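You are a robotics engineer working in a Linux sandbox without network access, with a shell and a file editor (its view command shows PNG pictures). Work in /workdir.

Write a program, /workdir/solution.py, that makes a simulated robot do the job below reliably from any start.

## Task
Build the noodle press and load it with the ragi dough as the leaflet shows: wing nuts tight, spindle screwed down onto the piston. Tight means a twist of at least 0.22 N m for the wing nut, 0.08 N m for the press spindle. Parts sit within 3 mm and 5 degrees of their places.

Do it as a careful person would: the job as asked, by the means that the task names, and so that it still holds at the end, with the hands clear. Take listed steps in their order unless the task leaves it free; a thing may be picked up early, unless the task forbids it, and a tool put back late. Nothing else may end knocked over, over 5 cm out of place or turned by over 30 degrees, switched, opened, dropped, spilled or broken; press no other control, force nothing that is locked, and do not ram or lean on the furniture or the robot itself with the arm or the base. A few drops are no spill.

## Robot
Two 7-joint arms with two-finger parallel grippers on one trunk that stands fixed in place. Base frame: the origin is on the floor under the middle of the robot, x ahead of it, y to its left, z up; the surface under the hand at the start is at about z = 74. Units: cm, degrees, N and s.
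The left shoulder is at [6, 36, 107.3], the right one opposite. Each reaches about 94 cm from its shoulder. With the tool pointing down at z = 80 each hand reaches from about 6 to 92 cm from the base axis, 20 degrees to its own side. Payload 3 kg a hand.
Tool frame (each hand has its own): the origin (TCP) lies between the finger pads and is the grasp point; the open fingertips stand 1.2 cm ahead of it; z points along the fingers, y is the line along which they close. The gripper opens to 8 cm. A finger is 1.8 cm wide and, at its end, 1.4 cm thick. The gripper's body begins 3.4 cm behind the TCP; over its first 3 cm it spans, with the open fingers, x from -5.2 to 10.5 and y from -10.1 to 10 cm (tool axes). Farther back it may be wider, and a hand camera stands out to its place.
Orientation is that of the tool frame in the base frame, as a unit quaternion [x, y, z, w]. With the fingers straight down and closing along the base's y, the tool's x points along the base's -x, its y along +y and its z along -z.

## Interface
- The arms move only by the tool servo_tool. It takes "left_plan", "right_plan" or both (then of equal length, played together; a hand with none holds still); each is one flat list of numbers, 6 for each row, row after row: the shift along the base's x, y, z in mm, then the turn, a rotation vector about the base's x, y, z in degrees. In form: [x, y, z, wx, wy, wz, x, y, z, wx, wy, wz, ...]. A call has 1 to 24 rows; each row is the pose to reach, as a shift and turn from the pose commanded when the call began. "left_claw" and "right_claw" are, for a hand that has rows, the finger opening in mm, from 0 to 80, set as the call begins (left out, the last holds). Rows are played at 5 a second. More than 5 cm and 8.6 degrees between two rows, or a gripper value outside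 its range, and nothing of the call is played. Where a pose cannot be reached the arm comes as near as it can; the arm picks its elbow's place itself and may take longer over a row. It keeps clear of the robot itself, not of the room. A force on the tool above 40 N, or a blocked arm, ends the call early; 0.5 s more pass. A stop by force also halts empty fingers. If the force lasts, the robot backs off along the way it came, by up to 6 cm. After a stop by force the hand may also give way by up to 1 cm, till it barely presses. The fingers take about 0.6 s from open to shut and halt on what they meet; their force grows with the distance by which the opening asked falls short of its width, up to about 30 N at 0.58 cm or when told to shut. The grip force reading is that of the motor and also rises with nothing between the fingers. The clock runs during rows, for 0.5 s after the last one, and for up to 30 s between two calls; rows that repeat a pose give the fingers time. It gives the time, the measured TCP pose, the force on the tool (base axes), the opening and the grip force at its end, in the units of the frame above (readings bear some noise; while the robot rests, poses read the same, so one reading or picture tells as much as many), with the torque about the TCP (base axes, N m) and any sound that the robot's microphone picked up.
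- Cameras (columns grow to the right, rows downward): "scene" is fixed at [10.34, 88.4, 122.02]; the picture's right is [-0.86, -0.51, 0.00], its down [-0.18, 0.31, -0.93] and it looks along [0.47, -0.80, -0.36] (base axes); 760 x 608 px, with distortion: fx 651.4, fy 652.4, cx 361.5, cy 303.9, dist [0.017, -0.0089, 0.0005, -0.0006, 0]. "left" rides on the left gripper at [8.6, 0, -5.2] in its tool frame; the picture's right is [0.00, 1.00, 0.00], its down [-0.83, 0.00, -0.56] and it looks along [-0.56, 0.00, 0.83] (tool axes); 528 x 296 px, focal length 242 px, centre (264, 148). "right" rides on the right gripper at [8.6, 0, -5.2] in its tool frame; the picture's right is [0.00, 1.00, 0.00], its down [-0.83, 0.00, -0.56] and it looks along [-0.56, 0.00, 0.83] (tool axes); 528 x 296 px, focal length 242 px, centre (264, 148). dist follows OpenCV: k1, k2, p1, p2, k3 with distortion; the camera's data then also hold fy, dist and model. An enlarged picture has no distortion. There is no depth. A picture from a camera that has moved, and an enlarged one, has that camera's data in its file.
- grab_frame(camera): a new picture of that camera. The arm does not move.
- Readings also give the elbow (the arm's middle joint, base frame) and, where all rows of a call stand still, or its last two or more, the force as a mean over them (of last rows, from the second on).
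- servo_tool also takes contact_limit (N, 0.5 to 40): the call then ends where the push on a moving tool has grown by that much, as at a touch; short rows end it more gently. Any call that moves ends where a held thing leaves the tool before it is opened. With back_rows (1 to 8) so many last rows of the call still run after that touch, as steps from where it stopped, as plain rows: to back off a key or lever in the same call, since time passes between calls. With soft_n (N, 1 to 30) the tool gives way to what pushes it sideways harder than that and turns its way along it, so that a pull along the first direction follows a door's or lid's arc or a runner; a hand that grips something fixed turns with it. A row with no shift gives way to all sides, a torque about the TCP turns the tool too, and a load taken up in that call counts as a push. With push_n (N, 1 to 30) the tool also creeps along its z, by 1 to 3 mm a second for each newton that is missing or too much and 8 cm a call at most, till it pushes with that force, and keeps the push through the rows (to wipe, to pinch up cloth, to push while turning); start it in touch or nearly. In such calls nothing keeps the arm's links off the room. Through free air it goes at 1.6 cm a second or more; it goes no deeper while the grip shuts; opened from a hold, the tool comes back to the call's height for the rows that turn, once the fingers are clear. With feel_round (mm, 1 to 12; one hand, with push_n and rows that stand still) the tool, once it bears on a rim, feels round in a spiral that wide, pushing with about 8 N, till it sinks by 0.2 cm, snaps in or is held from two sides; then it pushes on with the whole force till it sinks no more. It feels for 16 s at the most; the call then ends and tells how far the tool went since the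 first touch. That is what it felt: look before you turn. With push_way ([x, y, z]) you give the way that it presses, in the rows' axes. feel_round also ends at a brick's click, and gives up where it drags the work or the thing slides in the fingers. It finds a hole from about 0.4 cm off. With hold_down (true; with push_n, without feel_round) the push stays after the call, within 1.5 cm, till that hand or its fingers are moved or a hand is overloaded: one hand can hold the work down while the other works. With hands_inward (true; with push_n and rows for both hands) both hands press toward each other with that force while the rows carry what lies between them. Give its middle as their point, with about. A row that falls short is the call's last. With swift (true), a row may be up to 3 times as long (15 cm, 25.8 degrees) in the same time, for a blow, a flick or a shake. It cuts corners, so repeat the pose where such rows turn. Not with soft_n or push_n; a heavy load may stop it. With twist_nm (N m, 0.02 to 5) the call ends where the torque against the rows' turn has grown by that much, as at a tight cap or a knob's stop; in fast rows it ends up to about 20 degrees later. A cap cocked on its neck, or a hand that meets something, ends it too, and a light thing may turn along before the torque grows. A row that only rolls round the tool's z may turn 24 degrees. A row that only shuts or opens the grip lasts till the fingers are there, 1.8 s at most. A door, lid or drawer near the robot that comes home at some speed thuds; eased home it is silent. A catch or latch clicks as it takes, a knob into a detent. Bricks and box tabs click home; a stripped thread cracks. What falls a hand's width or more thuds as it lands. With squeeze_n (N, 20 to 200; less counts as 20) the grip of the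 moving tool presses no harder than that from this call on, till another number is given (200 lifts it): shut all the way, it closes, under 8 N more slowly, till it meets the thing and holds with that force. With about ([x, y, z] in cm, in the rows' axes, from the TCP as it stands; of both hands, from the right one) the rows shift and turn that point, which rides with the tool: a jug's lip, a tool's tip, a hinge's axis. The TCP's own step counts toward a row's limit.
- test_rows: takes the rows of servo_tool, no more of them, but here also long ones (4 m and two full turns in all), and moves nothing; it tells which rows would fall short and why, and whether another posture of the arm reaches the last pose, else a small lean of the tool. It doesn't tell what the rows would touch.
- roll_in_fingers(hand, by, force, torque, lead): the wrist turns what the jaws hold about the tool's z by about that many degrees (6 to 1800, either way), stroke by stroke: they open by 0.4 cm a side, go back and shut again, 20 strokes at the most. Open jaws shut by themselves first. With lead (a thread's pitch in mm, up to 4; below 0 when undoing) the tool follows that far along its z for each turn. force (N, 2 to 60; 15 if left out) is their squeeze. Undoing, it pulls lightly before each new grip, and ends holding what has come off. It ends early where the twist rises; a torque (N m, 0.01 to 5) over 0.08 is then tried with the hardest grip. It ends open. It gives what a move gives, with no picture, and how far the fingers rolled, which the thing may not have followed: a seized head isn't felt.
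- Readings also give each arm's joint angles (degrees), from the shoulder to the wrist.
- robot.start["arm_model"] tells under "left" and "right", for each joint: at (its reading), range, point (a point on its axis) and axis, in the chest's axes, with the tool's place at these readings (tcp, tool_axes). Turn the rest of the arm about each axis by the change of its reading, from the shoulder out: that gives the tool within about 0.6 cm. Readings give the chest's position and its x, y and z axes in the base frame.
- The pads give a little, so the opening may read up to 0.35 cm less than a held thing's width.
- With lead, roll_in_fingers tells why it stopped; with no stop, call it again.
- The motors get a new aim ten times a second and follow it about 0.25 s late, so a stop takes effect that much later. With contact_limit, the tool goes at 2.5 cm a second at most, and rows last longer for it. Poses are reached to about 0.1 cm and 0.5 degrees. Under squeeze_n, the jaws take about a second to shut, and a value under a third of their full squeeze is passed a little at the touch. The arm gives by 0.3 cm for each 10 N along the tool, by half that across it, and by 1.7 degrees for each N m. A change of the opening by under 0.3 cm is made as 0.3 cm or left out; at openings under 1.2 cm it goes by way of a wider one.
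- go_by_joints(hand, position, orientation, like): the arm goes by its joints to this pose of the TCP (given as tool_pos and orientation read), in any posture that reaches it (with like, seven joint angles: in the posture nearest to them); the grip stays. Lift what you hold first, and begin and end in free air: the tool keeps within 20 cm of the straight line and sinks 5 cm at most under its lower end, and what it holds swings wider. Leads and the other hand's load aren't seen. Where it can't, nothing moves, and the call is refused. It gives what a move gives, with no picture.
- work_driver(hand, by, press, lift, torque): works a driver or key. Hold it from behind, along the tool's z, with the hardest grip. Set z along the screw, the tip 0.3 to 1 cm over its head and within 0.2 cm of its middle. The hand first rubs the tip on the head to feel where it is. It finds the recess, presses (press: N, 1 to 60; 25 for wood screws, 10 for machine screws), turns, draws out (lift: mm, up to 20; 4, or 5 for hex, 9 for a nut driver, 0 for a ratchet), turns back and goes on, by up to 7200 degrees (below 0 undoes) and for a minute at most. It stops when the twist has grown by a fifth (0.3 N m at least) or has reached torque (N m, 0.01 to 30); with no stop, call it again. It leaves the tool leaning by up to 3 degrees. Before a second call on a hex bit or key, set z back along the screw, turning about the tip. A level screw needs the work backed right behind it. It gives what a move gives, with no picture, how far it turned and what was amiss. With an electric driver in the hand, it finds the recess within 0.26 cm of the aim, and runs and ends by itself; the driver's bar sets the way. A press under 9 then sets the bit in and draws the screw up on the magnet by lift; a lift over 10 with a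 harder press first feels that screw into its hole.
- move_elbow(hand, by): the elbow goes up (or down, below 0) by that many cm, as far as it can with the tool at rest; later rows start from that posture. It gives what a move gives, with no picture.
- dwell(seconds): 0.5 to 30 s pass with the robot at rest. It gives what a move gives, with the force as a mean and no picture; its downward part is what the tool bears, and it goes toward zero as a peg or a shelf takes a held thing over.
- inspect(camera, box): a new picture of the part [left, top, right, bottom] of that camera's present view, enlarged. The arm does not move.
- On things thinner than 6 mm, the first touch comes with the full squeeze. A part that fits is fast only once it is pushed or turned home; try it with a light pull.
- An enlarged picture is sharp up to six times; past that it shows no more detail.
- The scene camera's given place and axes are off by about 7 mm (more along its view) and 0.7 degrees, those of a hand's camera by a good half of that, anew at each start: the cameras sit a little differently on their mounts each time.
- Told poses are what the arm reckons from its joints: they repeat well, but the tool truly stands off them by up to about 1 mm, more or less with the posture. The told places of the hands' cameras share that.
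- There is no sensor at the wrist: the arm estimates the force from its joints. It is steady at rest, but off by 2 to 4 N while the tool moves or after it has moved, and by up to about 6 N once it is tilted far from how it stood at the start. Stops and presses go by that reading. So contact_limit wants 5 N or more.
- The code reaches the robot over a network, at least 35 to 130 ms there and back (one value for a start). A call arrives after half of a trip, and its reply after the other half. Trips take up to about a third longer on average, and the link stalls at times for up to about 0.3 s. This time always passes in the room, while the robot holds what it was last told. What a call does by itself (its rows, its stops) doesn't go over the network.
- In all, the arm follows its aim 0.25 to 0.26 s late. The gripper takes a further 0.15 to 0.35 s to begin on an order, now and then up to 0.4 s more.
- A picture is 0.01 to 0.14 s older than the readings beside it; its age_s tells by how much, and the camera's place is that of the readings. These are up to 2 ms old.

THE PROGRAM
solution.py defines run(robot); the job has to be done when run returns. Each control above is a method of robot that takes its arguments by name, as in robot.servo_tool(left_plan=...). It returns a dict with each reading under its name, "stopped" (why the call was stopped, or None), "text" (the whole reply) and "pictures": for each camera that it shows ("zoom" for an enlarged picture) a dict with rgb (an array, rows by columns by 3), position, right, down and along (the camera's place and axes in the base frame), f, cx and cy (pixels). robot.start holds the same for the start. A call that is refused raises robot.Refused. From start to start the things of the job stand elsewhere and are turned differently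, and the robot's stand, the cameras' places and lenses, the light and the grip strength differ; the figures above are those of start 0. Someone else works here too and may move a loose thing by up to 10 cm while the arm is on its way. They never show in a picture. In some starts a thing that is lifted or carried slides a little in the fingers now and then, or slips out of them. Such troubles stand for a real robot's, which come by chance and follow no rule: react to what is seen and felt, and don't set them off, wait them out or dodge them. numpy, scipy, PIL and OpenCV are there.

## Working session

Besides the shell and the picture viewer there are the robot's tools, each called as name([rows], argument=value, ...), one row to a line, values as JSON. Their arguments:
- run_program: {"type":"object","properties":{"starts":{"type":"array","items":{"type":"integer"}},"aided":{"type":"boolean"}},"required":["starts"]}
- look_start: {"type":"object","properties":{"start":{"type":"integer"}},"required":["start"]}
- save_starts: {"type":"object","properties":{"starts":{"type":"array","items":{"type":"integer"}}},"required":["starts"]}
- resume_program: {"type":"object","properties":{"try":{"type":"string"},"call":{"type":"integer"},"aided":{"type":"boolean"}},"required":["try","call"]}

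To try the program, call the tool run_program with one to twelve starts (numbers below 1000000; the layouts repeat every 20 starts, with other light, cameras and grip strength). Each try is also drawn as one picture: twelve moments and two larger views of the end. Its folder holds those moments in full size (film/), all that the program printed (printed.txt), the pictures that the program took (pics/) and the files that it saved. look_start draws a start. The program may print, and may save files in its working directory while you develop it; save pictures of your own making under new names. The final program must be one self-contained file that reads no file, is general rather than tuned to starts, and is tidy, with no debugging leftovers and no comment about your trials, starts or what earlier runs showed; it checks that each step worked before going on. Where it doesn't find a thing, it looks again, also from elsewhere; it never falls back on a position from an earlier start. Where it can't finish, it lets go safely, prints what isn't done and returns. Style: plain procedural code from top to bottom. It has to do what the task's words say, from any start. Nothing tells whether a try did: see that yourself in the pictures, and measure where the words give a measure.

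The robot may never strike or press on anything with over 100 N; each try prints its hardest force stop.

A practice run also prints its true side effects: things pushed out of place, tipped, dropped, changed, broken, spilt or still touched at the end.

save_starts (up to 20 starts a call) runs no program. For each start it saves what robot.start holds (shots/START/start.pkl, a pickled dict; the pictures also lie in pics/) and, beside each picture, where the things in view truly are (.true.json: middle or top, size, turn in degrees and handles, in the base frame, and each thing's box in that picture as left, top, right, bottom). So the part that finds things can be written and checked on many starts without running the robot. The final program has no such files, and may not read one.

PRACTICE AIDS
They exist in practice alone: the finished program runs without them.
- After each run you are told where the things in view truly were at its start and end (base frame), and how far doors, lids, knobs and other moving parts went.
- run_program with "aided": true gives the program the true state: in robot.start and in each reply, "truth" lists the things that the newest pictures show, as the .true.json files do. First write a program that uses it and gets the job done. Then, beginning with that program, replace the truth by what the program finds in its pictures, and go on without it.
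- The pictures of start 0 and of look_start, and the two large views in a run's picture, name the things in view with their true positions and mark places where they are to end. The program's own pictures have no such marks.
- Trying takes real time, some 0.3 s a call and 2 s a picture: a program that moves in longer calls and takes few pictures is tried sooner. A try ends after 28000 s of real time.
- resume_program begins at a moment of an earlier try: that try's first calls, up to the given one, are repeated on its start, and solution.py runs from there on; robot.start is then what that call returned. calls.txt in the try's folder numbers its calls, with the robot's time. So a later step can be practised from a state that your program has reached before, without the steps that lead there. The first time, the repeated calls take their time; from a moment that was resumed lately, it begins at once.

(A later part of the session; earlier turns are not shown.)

```bash
cd /workdir && cat src/b_shapes.py src/g_grip.py
```

```text
# ---------------------------------------------------------------- shapes

def solid_of(outline, profile, holes=(), at=np.eye(4), creases=(0, -1), spacing=0.15):
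    """A convex solid: an anticlockwise outline, scaled at each (height, scale) of a profile.

    It is kept as face planes and as points along its edges, each with the edge's direction, the
    normals of the two faces that meet there and whether it is a crease, which shows even where
    it is no outline. Holes are (x, y, radius) and count only as edges on the two end faces.
    """
    outline = np.asarray(outline, float)
    rings = [np.c_[outline * scale, np.full(len(outline), height)] for height, scale in profile]
    walls = [unit(np.cross(np.roll(low, -1, 0) - low, high - low)) for low, high in zip(rings, rings[1:])]
    up = np.tile([0.0, 0, 1], (len(outline), 1))
    runs = []
    for i, (ring, below, above) in enumerate(zip(rings, [-up, *walls], [*walls, up])):
        faces = (above, below) if i else (below, above)
        runs.append((ring, np.roll(ring, -1, 0), *faces, i in creases or i - len(rings) in creases))
    for low, high, wall in zip(rings, rings[1:], walls):
        runs.append((low, high, np.roll(wall, 1, 0), wall, False))
    for x, y, radius in holes:
        rim = circle(radius, x, y)
        for (height, _), side in ((profile[0], -1), (profile[-1], 1)):
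            ring, face = np.c_[rim, np.full(len(rim), height)], np.tile([0.0, 0, side], (len(rim), 1))
            runs.append((ring, np.roll(ring, -1, 0), face, face, True))
    edges = []
    for starts, ends, faces, others, crease in runs:
        counts = np.maximum(1, np.round(np.linalg.norm(ends - starts, axis=1) / spacing)).astype(int)
        which = np.repeat(np.arange(len(starts)), counts)
        parts = np.concatenate([(np.arange(count) + 0.5) / count for count in counts])[:, None]
        vectors = [v[which] @ at[:3, :3].T for v in (unit(ends - starts), faces, others)]
        edges.append(np.c_[apply(at, starts[which] + (ends - starts)[which] * parts), *vectors, np.full(len(which), crease)])
    planes = np.vstack([*(np.c_[wall, -(wall * ring).sum(1)] for wall, ring in zip(walls, rings)),
                        [0, 0, 1, -profile[-1][0]], [0, 0, -1, profile[0][0]]])
    return {"edges": np.vstack(edges), "planes": planes @ inverse(at), "corners": apply(at, np.vstack(rings))}


def circle(radius, x=0.0, y=0.0):
    angles = np.linspace(0, 2 * np.pi, int(np.clip(radius * 20, 28, 72)), endpoint=False)
    return np.c_[np.cos(angles), np.sin(angles)] * radius / np.cos(angles[1] / 2) ** 0.5 + [x, y]


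def lathe(*profile, hole=0.0, **more):
    """A round solid through the given (radius, height) points."""
    first = profile[0][0]
    return solid_of(circle(first), [(z, r / first) for r, z in profile], [(0, 0, hole)] if hole else (), **more)


def drum(radius, bottom, top, **more):
    return lathe((radius, bottom), (radius, top), **more)


def slab(outline, bottom, top, **more):
    return solid_of(outline, [(bottom, 1), (top, 1)], **more)


def box(xs, ys, zs, **more):
    return slab([(xs[0], ys[0]), (xs[1], ys[0]), (xs[1], ys[1]), (xs[0], ys[1])], *zs, **more)


def gap_to(solid, points):
    """How far the points lie outside a solid; below zero inside."""
    return (points @ solid["planes"][:, :3].T + solid["planes"][:, 3]).max(1)


def placed(solid, pose):
    edges = solid["edges"]
    vectors = [edges[:, i:i + 3] @ pose[:3, :3].T for i in (3, 6, 9)]
    return {"edges": np.c_[apply(pose, edges[:, :3]), *vectors, edges[:, 12]], "planes": solid["planes"] @ inverse(pose),
            "corners": apply(pose, solid["corners"])}


def shape(*solids):
    """Joins solids, leaving out the edges that lie in or on another one of them."""
    edges = []
    for solid in solids:
        own = solid["edges"]
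        inward = own[:, :3] - 0.03 * own[:, 6:9] + 0.03 * own[:, 9:12]
        keep = np.ones(len(own), bool)
        for other in solids:
            if other is not solid:
                keep &= gap_to(other, inward) > 0
        edges.append(own[keep])
    corners = np.vstack([solid["corners"] for solid in solids])
    middle = (corners.min(0) + corners.max(0)) / 2
    return {"solids": solids, "edges": np.vstack(edges), "middle": middle,
            "radius": float(np.linalg.norm(corners - middle, axis=1).max())}


def three_arms(inner):
    angles = np.linspace(-np.pi / 2, np.pi / 2, 25)
    tip = np.c_[ROD_CIRCLE + 1.3 * np.cos(angles), 1.3 * np.sin(angles)]
    outline = np.vstack([[inner, -1.3], tip, [inner, 1.3]])
    return [slab(outline, 0, PLATE, holes=[(ROD_CIRCLE, 0, 0.44)], at=turn(z=a)) for a in (0, 120, 240)]


ROD_CIRCLE = 6.8
ROD_TOP = 15.92
BASE_TOP = 1.74
LEG = 5.5
SLEEVE = 6.2
PLATE = 0.8
FLANGE = 1.15
SPINDLE_BAR = 7.55
SOCKET = 0.8
RODS = [turn(z=a) @ shift(ROD_CIRCLE) for a in (0, 120, 240)]
CRADLE = BASE_TOP + LEG
BARREL = CRADLE + PLATE - FLANGE
MOUTH = BARREL + 6.0
HEAD = CRADLE + PLATE + SLEEVE

# The steps of the leaflet: each part and its place in the frame of the press base.
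STEPS = [
    ("dish", shift(z=BASE_TOP)),
    *[("leg", rod @ shift(z=BASE_TOP)) for rod in RODS],
    ("cradle", shift(z=CRADLE)),
    ("barrel", shift(z=BARREL)),
    ("die", shift(z=BARREL + 0.3)),
    ("dough", shift(z=BARREL + 0.55)),
    ("piston", shift(z=BARREL + 3.6)),
    *[("sleeve", rod @ shift(z=CRADLE + PLATE)) for rod in RODS],
    ("head plate", shift(z=HEAD)),
    *[("wing nut", rod @ shift(z=HEAD + PLATE)) for rod in RODS],
    ("spindle", shift(z=BARREL + 6.8)),
]
FILLING = ("die", "dough", "piston")
# The height at which each part first meets the press, and the lowest to which the tool can follow it.
ENTRY = {"dish": 2.2, "barrel": CRADLE + PLATE, "spindle": HEAD + 2.0, **dict.fromkeys(FILLING, MOUTH),
         **dict.fromkeys(("leg", "cradle", "sleeve", "head plate", "wing nut"), ROD_TOP)}
LOWEST = {**dict.fromkeys(("leg", "cradle"), ROD_TOP - 3.0), **dict.fromkeys(FILLING, MOUTH + 1.35)}

WING = [(0.6, 0.35), (0.9, 0.35), (1.42, 0.48), (1.98, 1.3), (2.07, 1.55), (1.97, 2.05), (1.68, 2.19),
        (1.18, 1.97), (0.6, 0.96)]

DISC = shape(lathe((8.77, -0.04), (8.77, 1.47), (8.57, BASE_TOP), creases=()), drum(4.6, BASE_TOP, 2.18, hole=4.34))
POSTS = shape(*[lathe((0.4, BASE_TOP), (0.4, ROD_TOP - 1.05), (0.4, ROD_TOP - 0.17), (0.3, ROD_TOP),
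                      at=rod, creases=(1, -1), spacing=0.25) for rod in RODS])
HANDLE = shape(drum(0.67, -4.0, 4.0, at=shift(z=SPINDLE_BAR) @ turn(y=90)))
SHAPES = {
    "base": shape(*DISC["solids"], *POSTS["solids"]),
    "leg": shape(drum(1.15, 0, LEG, hole=0.44)),
    "dish": shape(lathe((3.85, 0), (4.98, 2.37), hole=4.68)),
    "cradle": shape(drum(4.0, 0, PLATE, hole=2.81), *three_arms(3.5)),
    "barrel": shape(drum(2.73, 0, 6.0, hole=2.55), drum(3.21, FLANGE, 1.56)),
    "die": shape(drum(2.36, 0.07, 1.15, hole=2.21)),
    "dough": shape(lathe((1.7, 0), (1.92, 0.3), (1.92, 2.77), (1.65, 3.1), creases=())),
    "piston": shape(drum(2.34, 0.1, 0.92), drum(0.78, 0.92, 3.14)),
    "sleeve": shape(drum(0.9, 0, SLEEVE, hole=0.44)),
    "head plate": shape(drum(2.6, 0, PLATE), drum(1.7, PLATE, 2.0, hole=0.73), *three_arms(2.0)),
    "wing nut": shape(drum(0.88, 0, 1.12, hole=0.4),
                      *[slab(WING, -0.15, 0.15, at=turn(z=a) @ turn(x=90)) for a in (0, 180)]),
    "spindle": shape(drum(0.7, 0, 6.6, creases=()), drum(0.98, 6.6, 8.4), *HANDLE["solids"]),
    "saucer": shape(lathe((2.6, 0), (4.2, 0.7))),
    "pad": shape(drum(3.9, 0, 1.4)),
    "block": shape(drum(3.15, 0, 4.05, hole=0.8)),
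    "leaflet": shape(box((0, 0.3), (-21, 21), (0, 29.7), at=shift(z=0.2) @ turn(y=27.5), spacing=0.6)),
}
SPINDLE_CORE = shape(drum(0.54, -0.15, 6.6, creases=()), *SHAPES["spindle"]["solids"][1:])
PINCHED_DOUGH = shape(solid_of(circle(1.92) * [1, 0.94], [(0, 0.89), (0.3, 1), (2.77, 1), (3.1, 0.86)], creases=()))
BARREL_WALL = shape(*[box((2.57, 2.73), (-0.36, 0.36), (0, 6.0), at=turn(z=a), spacing=5) for a in range(0, 360, 15)])


def middle_of(kind, pose):
    return apply(pose, SHAPES[kind]["middle"])


def filled(form):
    """Points all over the surface of a shape."""
    corners = np.vstack([solid["corners"] for solid in form["solids"]])
    cell = float(np.clip(form["radius"] / 16, 0.4, 1.0))
    axes = [np.arange(low, high + cell, cell) for low, high in zip(corners.min(0), corners.max(0))]
    grid = np.stack(np.meshgrid(*axes), -1).reshape(-1, 3)
    points = [corners, form["edges"][:, :3]]
    for solid in form["solids"]:
        gaps = grid @ solid["planes"][:, :3].T + solid["planes"][:, 3]
        near = np.abs(gaps.max(1)) < cell / 2
        faces = solid["planes"][gaps[near].argmax(1), :3]
        flat = grid[near] - faces * gaps[near].max(1)[:, None]
        points.append(flat[gap_to(solid, flat) < 0.01])
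    points = np.vstack(points)
    return points[np.unique(np.round(points / 0.3), axis=0, return_index=True)[1]]


CLOUDS = {kind: filled(form) for kind, form in SHAPES.items()}


def beam(section, low, high, axis):
    """A convex section, given in the other two axes in their turn, drawn out along the x or the y axis."""
    frame = np.eye(4)
    frame[:3, :3] = np.roll(np.eye(3), -1 - axis, 1)
    return slab(section, low, high, at=frame, spacing=5)


# The gripper without its fingers, in the tool frame: body, side box, camera, stalk, flange and plug.
HAND_BODY = [
    beam([(-11, -3.1), (-6, -2.6), (-3.4, -1.8), (-3.4, 1.8), (-6, 2.6), (-11, 3.1)], -10.2, 10.2, 1),
    box((-5.2, 0), (-1.6, 1.6), (-8.3, -4.5), spacing=5),
    box((7.9, 10.9), (-1.3, 1.3), (-8.0, -4.3), spacing=5),
    beam([(-10, 2), (-8, 2), (-5.5, 9), (-7.5, 9)], -0.7, 0.7, 1),
    box((-3.6, 3.6), (-8.8, 0), (-15.5, -11), spacing=5),
    box((-2, 2), (0, 10.5), (-13, -8), spacing=5),
    drum(4.5, -22, -11, spacing=5),
]
HAND_CORNERS = np.vstack([solid["corners"] for solid in HAND_BODY])
FINGER = [(0, -3.7), (2.6, -3.7), (2.6, -2.5), (1.4, 1.2), (0, 1.2)]


def fingers(gap, margin=0.0):
    section = np.array(FINGER) + [gap / 2, 0] + margin * np.array([(-1, 0), (1, 0), (1, 0), (1, 1), (-1, 1)])
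    return [beam(side, -0.95 - margin, 0.95 + margin, 0) for side in (section, section[::-1] * [-1, 1])]


# ---------------------------------------------------------------- choosing grips

# For parts gripped from above across their axis: the height of the grip and their width there.
ACROSS = {"leg": (5.0, 2.3), "sleeve": (5.5, 1.8), "barrel": (5.6, 5.46), "die": (1.6, 4.72), "dough": (2.7, 3.84),
          "piston": (3.0, 1.56), "head plate": (2.15, 3.4)}
# For parts that lie on their side: the same, and how far from upright they may be let go.
SIDEWAYS = {"leg": (4.5, 2.3, 0), "sleeve": (5.2, 1.8, 0), "barrel": (4.6, 5.46, 0), "dough": (2.0, 3.84, 10),
            "piston": (2.3, 1.56, 26), "wing nut": (1.55, 4.14, 26), "spindle": (5.3, 1.4, 0)}
REVERSIBLE = ("leg", "sleeve", "dough")
SYMMETRY = {"cradle": 120, "head plate": 120, "wing nut": 180, "spindle": 180}
PLAY = 1.6


def grips(kind):
    """The tool poses, in a part's own frame, in which it goes into the press, each with the width between the pads."""
    if kind in ACROSS:
        height, width = ACROSS[kind]
        return [(pointing_down((0, 0, height), yaw), width) for yaw in range(0, SYMMETRY.get(kind, 15), 15)]
    if kind == "dish":
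        return [(shift(4.78, 0, 2.25) @ turn(y=24) @ pointing_down((0, 0, 0), side), 0.3) for side in (90, -90)]
    if kind == "cradle":
        return [(turn(z=a) @ pointing_down((3.4, 0, 1.3), side), 1.2) for a in (45, 60, 75) for side in (90, -90)]
    if kind == "wing nut":
        return [(pointing_down((0, 0, 1.55), 0), 1.76)]
    return [(pointing_down((0, 0, SPINDLE_BAR + 0.3), 0), 1.96)]


def alike(kind, pose):
    """All the poses in which a part looks as it does in this one."""
    return [pose @ turn(z=a) for a in range(0, 360, SYMMETRY.get(kind, 15))]


def reversed_pose(kind, pose):
    return pose @ shift(z=2 * SHAPES[kind]["middle"][2]) @ turn(x=180)


def stood(pose, short=0.0):
    """The pose, turned the shortest way until its z axis is this far from pointing up."""
    angle = np.degrees(np.arccos(np.clip(pose[2, 2], -1, 1))) - short
    return shift(*pose[:3, 3]) @ turn(*unit(np.cross(pose[:3, 2], UP)) * angle) @ shift(*-pose[:3, 3]) @ pose


def rested(kind, pose, spot):
    """The pose, shifted to rest on the table with its middle over a spot. An upright spindle rests in its block."""
    corners = apply(pose, np.vstack([solid["corners"] for solid in SHAPES[kind]["solids"]]))
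    floor = state["table"] + (SOCKET if kind == "spindle" and lean(pose) < 45 else 0)
    return shift(*(spot - middle_of(kind, pose)[:2]), floor - corners[:, 2].min()) @ pose


def merit(hand, pose, opening, cloud):
    """How good a tool pose is: its clearance, less for a stretched arm or a wrist turned far. Below zero it won't do."""
    if not reachable(hand, pose) or not reachable(hand, raised(pose, TRAVEL), 1):
        return -1.0
    room = clearance(hand, pose, HAND_BODY + fingers(opening), cloud) - 0.15
    ahead = wrap(heading(pose[:3, 1]) - 90 - heading(pose[:3, 3] - SHOULDERS[hand]))
    ease = (1 - abs(ahead) / 720) * np.clip((spare_reach(hand, pose) - 1.5) / 7, 0.05, 1)
    return room if room < 0 else min(room, 1.5) * ease


def best_pose(hand, poses, opening, cloud):
    return max(((merit(hand, pose, opening, cloud), pose) for pose in poses), key=first, default=(-1.0, None))


def route(kind, place, seat, cloud):
    """The best way to take an upright part straight to its seat: hand, tool poses at both ends and width. Or None."""
    options = []
    for hand in HANDS:
        for grip, width in grips(kind):
            near, start = best_pose(hand, [pose @ grip for pose in alike(kind, place)], width + PLAY, cloud)
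            ends = [shift(z=0.6) @ raised(pose @ grip, LOWEST.get(kind, 0)) for pose in alike(kind, seat)]
            far, end = best_pose(hand, ends, width + 1, cloud) if near > 0 else (-1, None)
            options.append((min(near, far) * (near + far + 4), hand, start, end, width))
    best = max(options, key=first)
    return best[1:] if best[0] > 0 else None


def finger_height(pose, opening):
    return min(apply(pose, solid["corners"])[:, 2].min() for solid in fingers(opening)) - state["table"]


def side_grips(kind, pose):
    """Grips on a part that lies or leans: a cost, the tool pose, the width, and the part with its upper end named."""
    height, width, _ = SIDEWAYS[kind]
    length = 1.45 if kind == "wing nut" else 2 * SHAPES[kind]["middle"][2]
    ends = [pose, reversed_pose(kind, pose)] if kind in REVERSIBLE else [pose]
    pinches = [(abs(roll) / 30, end, height, yaw, roll, width)
               for end in ends for yaw in (0, 180) for roll in ((0,) if kind == "wing nut" else (0, 18, -18))]
    if length < 8 - PLAY and kind != "dough":
        pinches += [(0.5 + abs(skew) / 50, pose, length / 2, yaw + skew, 0, length + abs(skew) / 40)
                    for yaw in (90, -90) for skew in (0, 14, -14, 28, -28) if abs(skew) * length < 100]
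    for cost, end, level, yaw, roll, span in pinches:
        over = pointing_down(apply(end, [0, 0, level]), heading(end[:3, 2]) + yaw) @ turn(x=roll)
        for tilt, back in product((0, -13, 13, -23, 23, -37, 37, -46, 46), (0.3, 0.7)):
            start = over @ turn(y=tilt) @ shift(z=-back)
            lift = max(0.0, 0.15 - finger_height(start, span + PLAY))
            if lift + back < 0.95:
                yield cost + abs(tilt) / 500 + (back - 0.3) / 2, shift(z=lift) @ start, span, end


def holds(kind, pose):
    """Ways to take a part and set it down again: a cost, the tool pose, the width, and how the part is let go."""
    if pose[2, 2] > 0.8:
        return [(abs(tilt) / 40, shift(z=abs(tilt) / 90) @ same @ grip @ turn(y=tilt), width, 0, pose)
                for grip, width in grips(kind) for same in alike(kind, pose) for tilt in (0, -14, 14, -26, 26, 40)]
    if kind not in SIDEWAYS:
        return []
    return [(cost + (2 if short == 90 else short / 100), start, width, short, end)
            for cost, start, width, end in side_grips(kind, pose)
            for short in (0, 10, 18, 26, 90) if short == 90 or short <= SIDEWAYS[kind][2] and width == SIDEWAYS[kind][1]]


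def free_spots(thing, cloud):
    """Places on the table, the best first: roomy, far from its edge, near the thing and in easy reach of the press's arm."""
    spots = np.array(list(product(np.arange(*WORK_AREA[:2], 1.5), np.arange(*WORK_AREA[2:], 1.5))))
    spots = spots[outside(spots) < 0]
    room = cKDTree(cloud[:, :2]).query(spots)[0] - SHAPES[thing["kind"]]["radius"]
    reach = np.linalg.norm(spots - SHOULDERS[HANDS[int(the("base")["pose"][1, 3] < 0)]][:2], axis=1)
    cost = (0.3 * np.maximum(np.abs(reach - 56), 14) + 0.15 * np.linalg.norm(spots - thing["pose"][:2, 3], axis=1)
            - np.minimum(np.minimum(room, 9), 4 - outside(spots)))
    chosen = []
    for i in np.argsort(cost):
        if room[i] > 1.5 and all(np.linalg.norm(spots[i] - spot) > 5 for spot in chosen):
            chosen.append(spots[i])
    return chosen[:30]


def resting_place(hand, thing, grip, lie, width, seat=None):
    """The tool pose that sets a part down, tilted as it is in lie, where it can be taken on to its seat. Or None."""
    kind, around = thing["kind"], cloud_of(others_than(thing))
    upright = lean(lie) < 45
    for spot in [the("block")["pose"][:2, 3]] if kind == "spindle" and upright else free_spots(thing, around):
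        parts = [rested(kind, turn(z=yaw) @ lie, spot) for yaw in range(0, 360, 20)]
        parts = [part for part in parts if upright or abs(wrap(heading(part[:3, 2]) - 180)) < 30]
        good, end = best_pose(hand, [part @ inverse(grip) for part in parts], width + PLAY, around)
        if good > 0.05 and (seat is None or (route(kind, stood(end @ grip), seat, around) if upright
                                             else any(takes(kind, end @ grip, around, 45, 0.4)))):
            return end
    return None


def fits_table(kind, grip, lie, width):
    """Whether a hand stays off the table, and off the part itself, when it sets down a part that is tilted so."""
    end = rested(kind, lie, np.zeros(2)) @ inverse(grip)
    return (apply(end, HAND_CORNERS)[:, 2].min() > state["table"] and finger_height(end, width) > 0.02
            and apply(end, [0, 0, -20.7])[2] > state["table"] + 8
            and gap_to(HAND_BODY[0], apply(grip, CLOUDS[kind])).min() > 0.2)


def takes(kind, pose, cloud, flattest=90, least=0.0):
    """The holds on a part that a hand has room for: a cost, hand, tool pose, width, grip and how the part is let go."""
    for cost, start, width, short, part in sorted(holds(kind, pose), key=first):
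        grip, lie = inverse(start) @ part, stood(part, short)
        cost += max(0.0, lean(lie @ inverse(grip)) - 55) / 100
        for hand in HANDS if short <= flattest and fits_table(kind, grip, lie, width) else ():
            good = merit(hand, start, width + PLAY, cloud)
            if good > least:
                yield cost - min(good, 0.6) + (hand != state["working"]) / 100, hand, start, width, grip, lie


def relay(thing, seat):
    """A way to set a part down, upright if it can be, where it is easier to take: hand, tool poses and width. Or None."""
    options = islice(takes(thing["kind"], thing["pose"], cloud_of(apart_from(thing))), 40)
    for cost, hand, start, width, grip, lie in sorted(options, key=first):
        end = resting_place(hand, thing, grip, lie, width, seat)
        if end is not None:
            trace('relay',thing["kind"],hand,'cost %.2f lean %.0f tool %.0f>%.0f width %.1f'%(cost,lean(lie),lean(start),lean(end),width),start[:3,3],end[:3,3]) #D
            thing["pose"] = start @ grip
            return hand, start, end, width
    return None


def way_out(thing):
    """A way to draw a part, under the shut fingertips, to where it can be taken: hand, tool pose and shift. Or None."""
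    kind, around = thing["kind"], cloud_of(others_than(thing))
    points, nearest = apply(thing["pose"], CLOUDS[kind]), cKDTree(around).query
    top = points[points[:, 2] > points[:, 2].max() - 0.15].mean(0)
    pressed = rested(kind, stood(thing["pose"], 90), top[:2]) if thing["pose"][2, 2] < 0 else thing["pose"]
    poses = [pointing_down(top, yaw, tilt) @ shift(0.8 * np.sign(tilt), 0, -1.2)
             for yaw, tilt in product(range(0, 360, 15), (0, 12, -12, 24, -24, 36, 48))]
    starts = [(merit(hand, pose, 0, around) * (1 - lean(pose) / 70), hand, pose) for hand in HANDS for pose in poses]
    starts = [start[1:] for start in sorted(starts, key=first, reverse=True)[:30] if start[0] > 0]
    offsets = [turn(z=way)[:3, 0] * length for way in range(0, 360, 15) for length in (4, 7, 10, 14, 19)]
    offsets = [offset for offset in offsets if outside((top + offset)[:2]) < max(2, outside(top[:2]) - 3)]
    for offset in sorted(offsets, key=lambda offset: 0.3 * np.linalg.norm(offset) - nearest(top + offset)[0]):
        steps = [offset * t for t in np.linspace(0, 1, 2 + int(np.linalg.norm(offset) / 2))]
        gaps = [nearest(points + step)[0].min() for step in steps]
        for hand, pose in starts if min(gaps[1:]) > min(gaps[0], 0.8) else ():
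            if all(merit(hand, shift(*step) @ pose, 0, around) > 0 for step in steps[::-1]):
                if any(takes(kind, shift(*offset) @ pressed, around, 90, 0.4)):
                    return hand, pose, offset
                break
    return None
```

```bash
cd /workdir && cat dev/t31.py; cat dev/sum.sh; dev/sum.sh 053 200 | head -150
```

```text
exec(open('dev/t14.py').read().split("if __name__")[0])
import os
def rough(picture,seat,barrel):
    points=apply(seat,np.c_[np.vstack([circle(r) for r in np.arange(0.2,1.45,0.1)]),np.full(28*13,3.0)])
    keep=in_view(picture,points,[(BARREL_WALL,barrel)])
    pixels,depth=project(picture,points[keep])
    grey=picture['smooth'].mean(2); size=picture['f']/np.median(depth)
    detail=np.abs(cv2.GaussianBlur(grey,(0,0),0.03*size)-cv2.GaussianBlur(grey,(0,0),0.12*size))
    v=sample(detail,pixels[None])[0]
    return keep.sum(),np.percentile(v,[75,90,97]).round(3),round(size)
rows=[]
cache={}
if os.path.exists('/tmp/raw.pkl'): cache=pickle.load(open('/tmp/raw.pkl','rb'))
for d in sorted(glob.glob('runs/047_start*')+glob.glob('runs/053_start*')+glob.glob('runs/049_start*')):
    if not os.path.exists(d+'/s06.pkl'): continue
    for kind in ('die','dough'):
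        for o in sorted(glob.glob(d+'/o*_seated_%s.jpg'%kind))[:4]:
            if o not in cache: cache[o]=raw_of(o)
            load(d+'/s06.pkl'); p=loadpic(cache[o],state['working'])
            seat=the('base')['pose']@STEPS[7][1]
            rows.append((kind,o[7:22],*rough(p,seat,the('barrel')['pose'])))
pickle.dump(cache,open('/tmp/raw.pkl','wb'))
rows=sorted(rows,key=lambda r:(r[0],r[3][1]))
for k in ('die','dough'):
    rs=[r for r in rows if r[0]==k]
    for r in rs[:7]+rs[-7:]: print(*r)
    print()
#!/bin/bash
# usage: sum.sh RUN
for d in /workdir/runs/$1_start*; do echo "-- $(basename $d): $(grep -c . $d/trace.txt) lines; $(grep '=====' $d/trace.txt | tail -1)"
grep -h "MOVED\|LOOKED\|left the tool\|\] short\|stuck\|heard\|DROP\|look_for_press\|row's line" $d/trace.txt | sed 's/; the commanded.*//; s/stopped in //' | cut -c1-${2:-170} | head -${3:-12}; done
-- 053_start60: 414 lines; [1076 1637] ===== 17 end
[115 191] MOVED steel noodle dish [49.9 26.5 75.2] 0 was [array([54.7, 21.5, 75.2])]
[128 208] LOOKED dish True near [54.74 21.42 74.01] est [49.93 26.46 75.18] 1 [([49.9, 26.5, 75.2], 0)]
[202 320] stuck -0.13 p [57.58  9.9  94.83] rv [ 0.12 -1.28 36.  ] F [-1.3, 0.6, 0.6] Tz 0.04 gap 2.25 31.3
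[206 331] stuck -1.19 p [57.57  9.96 93.77] rv [ 0.35 -1.17 36.  ] F [-2.3, -0.3, 7.8] Tz 0.07 gap 2.23 30.9
[337 511] STOP row 3 (right hand): the held thing left the tool
[375 557] look_for_press   0.02   0.01  -0.03 rv [ 0.  -0.   0.2] 0.65
[421 612] STOP row 3 (right hand): the held thing left the tool
[435 632] LOOKED sleeve True near [ 61.31 -25.53  74.01] est [ 61.34 -25.52  77.12] 0 [([75.3, 12.4, 77.1], 0), ([47.0, -2.2, 77.1], 0), ([61.3, -25.5, 77.1], 0)]
[532 760] stuck -0.05 p [61.62  4.3  91.99] rv [ -0.12  -0.12 -48.01] F [-0.2, 4.3, -1.3] Tz 0.2 gap 3.22 31.3
[535 768] stuck -1.10 p [61.65  4.31 90.94] rv [ -0.24  -0.47 -48.16] F [-1.5, 4.8, 9.2] Tz 0.01 gap 3.22 31.6
-- 053_start61: 430 lines; [1168 1841] ===== 17 end
[155 250] stuck -1.17 p [65.19  9.63 93.81] rv [ 0.47  0.35 44.52] F [-2.7, -2.0, 7.6] Tz 0.29 gap 2.23 43.3
[181 289] stuck -1.20 p [55.09 15.65 93.67] rv [ 0.24 -0.94 44.77] F [-2.3, -1.7, 8.5] Tz 0.22 gap 2.23 42.6
[211 335] stuck -1.14 p [54.93  3.69 94.02] rv [  1.16  -0.23 -30.13] F [-0.4, 2.0, 7.3] Tz 0.09 gap 2.23 42.4
[328 499] look_for_press   0.13  -0.02  -0.04 rv [ 0.   -0.    0.05] 0.67
[345 524] STOP row 3 (left hand): the held thing left the tool
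[875 1351] look_for_press  -0.07   0.07  -0.08 rv [-0.   -0.01  0.13] 0.70
[963 1492] LOOKED wing nut True near [49.15 25.77 74.  ] est [48.85 25.59 75.13] 5 [([48.7, 25.5, 75.1], 0), ([65.1, 9.7, 90.2], 0)]
-- 053_start62: 433 lines; [1057 1630] ===== 17 end
[192 308] stuck -1.13 p [49.03 25.67 93.8 ] rv [  0.11  -0.34 -15.63] F [-2.0, 0.6, 10.7] Tz 0.01 gap 2.26 21.9
[235 368] STOP row 1 (left hand): the held thing left the tool
[333 492] STOP row 1 (left hand): the held thing left the tool
[403 574] stuck -1.14 p [59.14 19.97 94.36] rv [ -0.23  -0.69 -15.63] F [-2.0, 0.3, 8.5] Tz -0.04 gap 1.79 22.3
[433 621] stuck -1.13 p [49.03 25.64 94.39] rv [  0.57   0.46 -15.63] F [-0.8, 1.1, 8.9] Tz -0.06 gap 1.76 22.4
[461 663] stuck -0.03 p [48.93 13.75 95.42] rv [  0.     0.46 -30.13] F [-1.1, 0.9, 0.6] Tz -0.05 gap 1.72 22.5
[464 670] stuck -1.11 p [48.96 13.83 94.34] rv [  0.46   0.23 -30.13] F [1.5, 1.7, -0.1] Tz -0.13 gap 1.72 21.8
[494 718] stuck -1.29 p [52.54 19.86 90.82] rv [ -0.46  -0.12 -17.02] F [3.8, -0.1, 3.5] Tz -0.32 gap 3.24 21.8
[802 1219] MOVED wing nut [46.7 39.9 74.9] 90 was [array([44.4, 33.7, 74.9]), array([ 42.1, -15.9,  74.9]), array([ 42. , -15.9,  77.8])]
[804 1222] MOVED wing nut [47.3 41.5 74.9] 90 was [array([44.4, 33.7, 74.9]), array([ 42.1, -15.9,  74.9]), array([ 42. , -15.9,  77.8])]
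[819 1244] LOOKED wing nut True near [43.48 34.33 74.8 ] est [47.29 41.44 74.85] 90 [([47.3, 41.5, 74.9], 90), ([59.2, 19.8, 90.2], 0)]
-- 053_start63: 456 lines; [1128 1739] ===== 17 end
[183 285] stuck -1.16 p [42.7  14.62 93.89] rv [  0.23  -0.81 -28.96] F [-0.7, 2.3, 9.4] Tz 0.13 gap 2.2 29.6
[311 457] STOP row 3 (right hand): the held thing left the tool
[461 648] stuck -1.31 p [46.18  8.9  90.85] rv [ -0.69   0.34 -12.97] F [2.5, -1.1, 2.3] Tz 0.43 gap 3.32 30.1
[1015 1544] stuck 0.18 p [39.76 42.09 86.04] rv [-4.59  1.49  1.49] F [0.7, 1.5, -1.0] Tz -0.03 gap 1.92 30.1
[1020 1557] stuck 0.12 p [39.79 42.09 85.98] rv [-4.47  1.38  1.49] F [0.5, 1.9, 0.6] Tz -0.11 gap 1.92 29.7
[1040 1592] look_for_press   0.08   0.06  -0.02 rv [-0.01  0.   -0.46] 0.71
[1049 1609] LOOKED spindle True near [39.72 42.04 74.8 ] est [39.7  42.08 79.01] 0 []
-- 053_start64: 405 lines; [1009 1486] ===== 17 end
[154 231] stuck -1.12 p [54.83 25.04 93.97] rv [  0.11   0.34 -15.51] F [-2.1, 0.3, 0.7] Tz 0.11 gap 2.21 38.0
[184 278] stuck -1.18 p [44.73 30.81 93.89] rv [-0.8  -0.46 -0.23] F [-2.7, 1.1, 3.3] Tz 0.1 gap 2.24 37.8
[317 445] STOP row 1 (left hand): the held thing left the tool
[421 568] stuck -1.15 p [44.6  30.95 94.27] rv [  0.11  -0.34 -15.17] F [-1.9, 2.0, 3.0] Tz 0.01 gap 1.77 38.3
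[452 613] stuck -1.13 p [44.53 19.12 94.39] rv [ 0.36 -0.12 60.26] F [-1.7, -2.2, 7.2] Tz 0.12 gap 1.7 38.0
-- 053_start65: 188 lines; [330 470] ===== 8 piston
[182 278] stuck -1.14 p [43.92 15.79 93.71] rv [ 0.   -0.72 59.08] F [-0.5, -2.5, 10.6] Tz -0.05 gap 2.26 29.2
[210 316] stuck -1.10 p [43.79  3.96 93.84] rv [ 0.94  0.12 44.2 ] F [3.6, 0.6, 1.6] Tz 0.1 gap 2.26 28.9
[320 457] STOP row 1 (left hand): the held thing left the tool
[322 462]    > servo_tool heard: thud
[385 543] look_for_press   0.13   0.04  -0.02 rv [-0.   -0.    0.07] 0.74
[601 867] LOOKED piston False near [47.12  9.73 84.55] est [47.12  9.73 86.17] 0 [([47.1, 9.8, 84.0], 0)]
-- 053_start66: 515 lines; [1294 1944] ===== 17 end
[192 293] stuck -1.16 p [43.17 25.41 93.82] rv [ 0.36 -0.6  60.1 ] F [0.4, -1.0, 8.5] Tz 0.17 gap 2.25 30.9
[214 329] STOP row 3 (left hand): the held thing left the tool
[228 348] LOOKED leg True near [64.24  9.52 73.84] est [64.18  9.38 76.74] 0 [([43.2, 25.5, 78.5], 0), ([64.1, 9.3, 76.7], 0), ([53.3, 19.6, 78.5], 0)]
[267 398] STOP row 1 (left hand): the held thing left the tool
[291 427] look_for_press  -0.01  -0.01  -0.02 rv [ 0.   -0.   -0.23] 0.59
[315 463] LOOKED cradle True near [48.28 19.63 75.32] est [47.66 19.4  90.39] 0 [([47.6, 19.3, 90.3], 0)]
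[409 601] STOP row 3 (right hand): the held thing left the tool
[423 615] STOP row 1 (right hand): the held thing left the tool
[531 751] STOP row 3 (left hand): the held thing left the tool
[547 773] LOOKED sleeve True near [51.61 32.95 74.02] est [51.79 33.04 77.16] 0 [([51.8, 33.0, 77.1], 0), ([53.3, 19.6, 85.2], 0), ([43.1, 25.4, 85.2], 0)]
[570 804] stuck -1.12 p [42.99 13.8  94.41] rv [  0.    -0.35 -30.02] F [-2.0, 0.5, 1.9] Tz 0.18 gap 1.76 30.4
[599 847] stuck -1.16 p [46.68 19.68 91.  ] rv [-0.11 -1.03 -5.96] F [-2.3, 0.0, 1.5] Tz 0.37 gap 3.22 31.3
-- 053_start67: 448 lines; [1154 1771] ===== 17 end
[405 561] stuck -1.10 p [72.52 15.65 94.44] rv [  0.23   0.23 -16.1 ] F [-3.0, 2.5, 8.6] Tz 0.05 gap 1.78 39.9
[505 712] look_for_press   0.05  -0.02  -0.01 rv [-0.   -0.    0.31] 0.69
[516 731] LOOKED sleeve True near [73.39 -4.04 74.  ] est [73.32 -4.08 77.16] 1 [([72.4, 15.6, 85.2], 0), ([62.3, 21.7, 85.2], 0), ([73.4, -4.1, 77.1], 0)]
[584 843] STOP row 3 (left hand): the held thing left the tool
[602 872] LOOKED wing nut True near [ 58.74 -10.25  74.88] est [ 57.94 -12.83  74.83] 90 [([51.7, 18.8, 74.9], 90), ([57.9, -12.8, 74.9], 90)]
[1078 1638] LOOKED spindle True near [59.95 49.59 74.8 ] est [60.31 49.7  79.12] 10 []
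-- 053_start68: 422 lines; [1083 1649] ===== 17 end
[105 171] MOVED steel noodle dish [48.9 24.2 75.2] 0 was [array([47.9, 31.2, 75.2])]
[122 192] LOOKED dish True near [47.89 31.19 73.98] est [48.87 24.21 75.22] 0 [([48.9, 24.2, 75.2], 0)]
[169 256] stuck -0.04 p [73.09 17.49 94.98] rv [ -0.34  -0.23 -16.32] F [0.4, -1.1, 1.0] Tz 0.05 gap 2.18 29.4
[174 271] stuck -1.14 p [73.09 17.54 93.88] rv [  0.23  -0.23 -16.44] F [-0.8, 0.0, 9.9] Tz 0.08 gap 2.16 28.9
[205 318] stuck -1.15 p [61.53 17.86 93.8 ] rv [  0.11  -0.57 -16.21] F [-0.6, 1.1, 9.9] Tz -0.09 gap 2.16 29.5
[407 606] STOP row 3 (left hand): the held thing left the tool
[421 621] STOP row 1 (left hand): the held thing left the tool
[484 696] stuck -1.15 p [73.34 17.65 94.24] rv [ -0.11   0.11 -16.33] F [-2.1, -0.3, 8.5] Tz -0.04 gap 1.71 29.1
-- 053_start69: 461 lines; [1101 1710] ===== 17 end
[164 260] stuck -1.18 p [52.67  6.04 93.77] rv [-0.47 -0.93 34.55] F [-1.3, 0.5, 5.9] Tz 0.17 gap 2.26 25.7
[193 306] stuck -1.17 p [43.68 13.59 93.84] rv [-0.12 -0.35 49.54] F [0.2, 2.8, 9.3] Tz 0.28 gap 2.18 25.8
[224 356] stuck -1.12 p [41.79  2.2  93.76] rv [-0.35 -0.83 49.29] F [-0.5, 2.1, 0.6] Tz 0.3 gap 2.26 26.2
[327 497] STOP row 3 (right hand): the held thing left the tool
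[403 587] STOP row 3 (right hand): the held thing left the tool
[417 606] LOOKED sleeve True near [ 48.67 -36.26  73.96] est [ 48.62 -36.18  77.12] 0 [([64.5, 20.3, 77.1], 0), ([48.7, -36.2, 77.1], 0), ([59.1, 5.0, 77.1], 0)]
[516 746] stuck -0.00 p [46.29  7.33 92.21] rv [  0.12  -0.23 -22.49] F [0.0, -0.7, -2.8] Tz 0.04 gap 3.22 26.7
[521 760] stuck -0.08 p [46.3   7.32 92.13] rv [  0.12  -0.23 -22.49] F [0.7, -0.8, -3.4] Tz 0.09 gap 3.22 26.3
```

```bash
cd /workdir && for d in runs/053_start*; do echo "-- $d"; awk '/===== 8 dough|===== 7 dough/{f=1} /===== 8 piston|===== 9 piston/{f=0} f' $d/trace.txt | grep "pinch\|held dough\|left the tool\|heard\|gripped\|DROP" | cut -c1-190; done; cat runs/053_start65/printed.txt | tail -5
```

```text
-- runs/053_start60
[337 511] STOP stopped in row 3 (right hand): the held thing left the tool; the commanded pose is now the measured 
[342 517] pinch 3.5599999999999996 3.45 [2.3, 1.3, 1.9, 1.7]
[342 517] gripped p [ 50.94 -19.58  77.26] rv [ 0.    0.23 26.24] F [-1.5, -0.3, -1.5] Tz 0.12 gap 3.45 1.7
[343 517] held dough  -0.01  -0.01   0.22 rv [  0.07 -11.09  -0.01] 0.93 gap 3.45 TRUE err [ 0.1   0.08 -0.11] in tool [-0.09  0.04  1.26] tilt 0/11.1
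[345 518] held dough   0.01  -0.01   0.02 rv [ 0.01  0.   -0.  ] 1.00 gap 3.45 TRUE err [ 0.09  0.07 -0.02] in tool [-0.1   0.03  1.37] tilt 0/11.2
[348 524] held dough   0.02  -0.02  -0.03 rv [0.03 0.09 0.01] 0.93 gap 3.45 TRUE err [ 0.14  0.09 -0.04] in tool [-0.03  0.02  1.32] tilt 11/0.1
-- runs/053_start61
[345 524] STOP stopped in row 3 (left hand): the held thing left the tool; the commanded pose is now the measured o
[350 530] pinch 3.5599999999999996 3.5 [1.5, 1.8, 1.5, 1.6]
[350 530] gripped p [ 43.5 -10.4  77.1] rv [  0.24  -0.12 -50.57] F [0.4, 0.0, -1.3] Tz 0.05 gap 3.5 1.6
[351 530] held dough  -0.02   0.12   0.02 rv [-0.11 -0.04  0.  ] 0.94 gap 3.5 TRUE err [ 0.14 -0.05  0.05] in tool [ 0.14 -0.02  1.2 ] tilt 0/0.2
[353 531] held dough  -0.02   0.02  -0.03 rv [ 0.01 -0.04  0.01] 1.00 gap 3.5 TRUE err [ 0.15 -0.08  0.06] in tool [ 0.14 -0.03  1.18] tilt 0/0.2
[356 537] held dough  -0.01   0.00  -0.02 rv [ 0.03 -0.03  0.  ] 0.94 gap 3.5 TRUE err [ 0.09 -0.09  0.07] in tool [ 0.06 -0.04  1.17] tilt 0/0.4
-- runs/053_start62
[331 491] pinch 3.5599999999999996 3.55 [1.7, 1.7, 1.0, 1.2]
[331 491] gripped p [31.58  7.2  76.99] rv [  0.     0.   -48.77] F [0.8, 0.3, -1.7] Tz -0.03 gap 3.55 1.2
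[332 491] held dough   0.00   0.02  -0.02 rv [-0.01  0.03  0.  ] 0.99 gap 3.55 TRUE err [ 0.09  0.02 -0.04] in tool [0.13 0.01 1.09] tilt 0/0.1
[333 492] STOP stopped in row 1 (left hand): the held thing left the tool; the commanded pose is now the measured o
[334 492] held dough  -0.00  -0.00  -0.01 rv [0.02 0.02 0.  ] 1.00 gap 3.55 TRUE err [ 0.14 -0.04 -0.07] in tool [ 0.18 -0.05  1.05] tilt 0/0.1
[337 497] held dough   0.00  -0.01   0.02 rv [ 0.02  0.03 -0.  ] 0.99 gap 3.55 TRUE err [ 0.09 -0.04 -0.08] in tool [ 0.13 -0.07  1.06] tilt 0/0.1
-- runs/053_start63
[311 457] STOP stopped in row 3 (right hand): the held thing left the tool; the commanded pose is now the measured 
[316 462] pinch 3.5599999999999996 3.52 [1.2, 1.5, 1.1, 1.4]
[316 462] gripped p [33.6  -9.84 77.12] rv [-0.12  0.   46.67] F [1.1, 1.4, 4.1] Tz -0.01 gap 3.52 1.4
[317 462] held dough  -0.00   0.01   0.01 rv [-0.02 -0.02  0.  ] 1.00 gap 3.52 TRUE err [ 0.16 -0.06 -0.03] in tool [ 0.18 -0.03  1.22] tilt 0/0.0
[319 464] held dough   0.00  -0.02  -0.01 rv [ 0.02 -0.01  0.  ] 0.99 gap 3.52 TRUE err [ 0.18 -0.06 -0.05] in tool [ 0.21 -0.06  1.2 ] tilt 0/0.1
[322 469] held dough  -0.01   0.04  -0.05 rv [-0.04 -0.04  0.  ] 0.97 gap 3.52 TRUE err [ 0.16 -0.01 -0.1 ] in tool [0.17 0.04 1.1 ] tilt 0/0.3
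-- runs/053_start64
[315 444] pinch 3.5599999999999996 3.57 [1.7, 0.8, 1.3, 1.2]
[315 444] gripped p [31.71  6.54 77.19] rv [ -0.35   0.23 -43.43] F [-1.8, 0.6, 1.9] Tz -0.04 gap 3.57 1.2
[316 444] held dough  -0.02   0.01   0.11 rv [-0.02 -0.02 -0.01] 0.93 gap 3.57 TRUE err [-0.1   0.06  0.07] in tool [-0.09  0.04  1.29] tilt 0/0.0
[317 445] STOP stopped in row 1 (left hand): the held thing left the tool; the commanded pose is now the measured o
[318 445] held dough  -0.03   0.02   0.07 rv [-0.03 -0.05 -0.  ] 1.00 gap 3.57 TRUE err [0.04 0.   0.04] in tool [0.01 0.   1.33] tilt 0/0.3
[321 450] held dough  -0.02  -0.02  -0.05 rv [ 0.03 -0.02  0.01] 0.95 gap 3.57 TRUE err [-0.02  0.01 -0.  ] in tool [-0.07 -0.01  1.24] tilt 0/0.1
-- runs/053_start65
[318 456] pinch 3.5599999999999996 3.59 [1.2, 0.5, 1.1, 0.9]
[318 456] gripped p [ 38.55 -15.16  77.22] rv [  0.    -0.12 -54.  ] F [-1.7, -0.1, 0.1] Tz -0.21 gap 3.59 0.9
[319 456] held dough  -0.02   0.04   0.05 rv [-0.03 -0.03  0.  ] 1.00 gap 3.59 TRUE err [-0.06 -0.03  0.01] in tool [-0.06  0.02  1.32] tilt 0/0.1
[320 457] STOP stopped in row 1 (left hand): the held thing left the tool; the commanded pose is now the measured o
[321 457] held dough  -0.01  -0.01   0.07 rv [ 0.02 -0.02  0.  ] 1.00 gap 3.59 TRUE err [-0.02 -0.03 -0.04] in tool [-0.03  0.01  1.33] tilt 0/0.2
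[322 462]    > servo_tool heard: thud
[324 463] held dough  -0.00   0.01  -0.08 rv [-0.02  0.    0.  ] 0.17 gap 3.55 TRUE err [  1.69 -16.44  14.72] in tool [  1.68 -16.39  16.01] tilt 0/0.3
-- runs/053_start66
[409 601] STOP stopped in row 3 (right hand): the held thing left the tool; the commanded pose is now the measured 
[414 606] pinch 3.5599999999999996 3.59 [1.0, 0.0, 0.4, 0.2]
[421 614] pinch 3.51 3.51 [1.0, 0.3, 0.9, 1.1]
[421 614] gripped p [32.58  3.07 76.81] rv [ 0.12 -0.12 62.67] F [0.6, 0.0, 0.9] Tz 0.22 gap 3.51 1.1
[422 614] held dough   0.02  -0.08  -0.12 rv [ 0.1   0.03 -0.  ] 1.00 gap 3.51 TRUE err [ 0.08 -0.1  -0.08] in tool [ 0.06 -0.05  0.91] tilt 0/0.1
[423 615] STOP stopped in row 1 (right hand): the held thing left the tool; the commanded pose is now the measured 
[424 615] held dough   0.02  -0.04   0.05 rv [ 0.04  0.01 -0.  ] 0.99 gap 3.51 TRUE err [ 0.14 -0.11 -0.18] in tool [ 0.13 -0.1   0.86] tilt 0/0.2
[427 620] held dough   0.02   0.02  -0.03 rv [-0.03  0.01 -0.  ] 0.95 gap 3.51 TRUE err [ 0.1  -0.03 -0.13] in tool [ 0.11 -0.01  0.88] tilt 0/0.1
-- runs/053_start67
[340 490] pinch 3.5599999999999996 3.6 [0.8, 0.8, 0.9, 0.6]
[340 490] gripped p [49.79 -2.61 77.18] rv [  0.12   0.   -46.92] F [-0.6, 1.4, -0.5] Tz 0.05 gap 3.6 0.6
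[341 490] held dough  -0.01   0.06  -0.05 rv [-0.09 -0.05  0.01] 1.00 gap 3.6 TRUE err [-0.09 -0.03  0.18] in tool [-0.07 -0.06  1.28] tilt 0/0.1
[343 491] held dough  -0.00   0.02  -0.03 rv [-0.02 -0.02  0.  ] 0.96 gap 3.6 TRUE err [-0.07  0.03  0.18] in tool [-0.06  0.03  1.25] tilt 0/0.1
[346 496] held dough  -0.00  -0.00   0.10 rv [ 0.03 -0.    0.  ] 0.94 gap 3.6 TRUE err [-0.08 -0.1   0.02] in tool [-0.07 -0.1   1.19] tilt 0/0.3
-- runs/053_start68
[407 606] STOP stopped in row 3 (left hand): the held thing left the tool; the commanded pose is now the measured o
[412 611] pinch 3.5599999999999996 3.58 [0.5, 0.7, 0.4, 0.2]
[419 620] pinch 3.51 3.53 [1.3, 0.9, 0.7, 0.3]
[419 620] gripped p [48.72 -4.94 76.92] rv [  0.     0.   -37.92] F [-0.1, -1.2, 2.1] Tz -0.01 gap 3.53 0.3
[420 620] held dough   0.01   0.07   0.01 rv [-0.09  0.01  0.01] 0.94 gap 3.53 TRUE err [ 0.09 -0.04 -0.1 ] in tool [ 0.12 -0.04  1.02] tilt 0/0.1
[421 621] STOP stopped in row 1 (left hand): the held thing left the tool; the commanded pose is now the measured o
[422 621] held dough   0.00  -0.02  -0.13 rv [ 0.03 -0.    0.  ] 0.98 gap 3.53 TRUE err [ 0.14 -0.11 -0.06] in tool [ 0.18 -0.13  0.93] tilt 0/0.1
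[425 626] held dough   0.02   0.02   0.02 rv [-0.04  0.03  0.  ] 0.96 gap 3.53 TRUE err [ 0.11 -0.07 -0.11] in tool [ 0.16 -0.07  0.9 ] tilt 0/0.3
-- runs/053_start69
[327 497] STOP stopped in row 3 (right hand): the held thing left the tool; the commanded pose is now the measured 
[332 502] pinch 3.5599999999999996 3.55 [1.5, 0.7, 1.3, 1.4]
[332 502] gripped p [33.27 -8.71 77.09] rv [-0.24  0.   48.52] F [-1.8, 0.7, 1.5] Tz 0.24 gap 3.55 1.4
[333 502] held dough  -0.01   0.07   0.03 rv [-0.09 -0.03 -0.  ] 1.00 gap 3.55 TRUE err [-0.03 -0.02 -0.  ] in tool [-0.03 -0.01  1.19] tilt 0/0.1
[335 504] held dough  -0.01   0.02  -0.02 rv [-0.02 -0.03  0.  ] 0.98 gap 3.55 TRUE err [ 0.   -0.06 -0.04] in tool [-0.01 -0.03  1.13] tilt 0/0.1
[338 509] held dough  -0.01  -0.02   0.04 rv [ 0.03 -0.01  0.  ] 0.97 gap 3.55 TRUE err [ 0.02 -0.04 -0.13] in tool [ 0.   -0.03  1.09] tilt 0/0.2
Not done: piston, sleeve, sleeve, sleeve, head plate, wing nut, wing nut, wing nut, spindle
```

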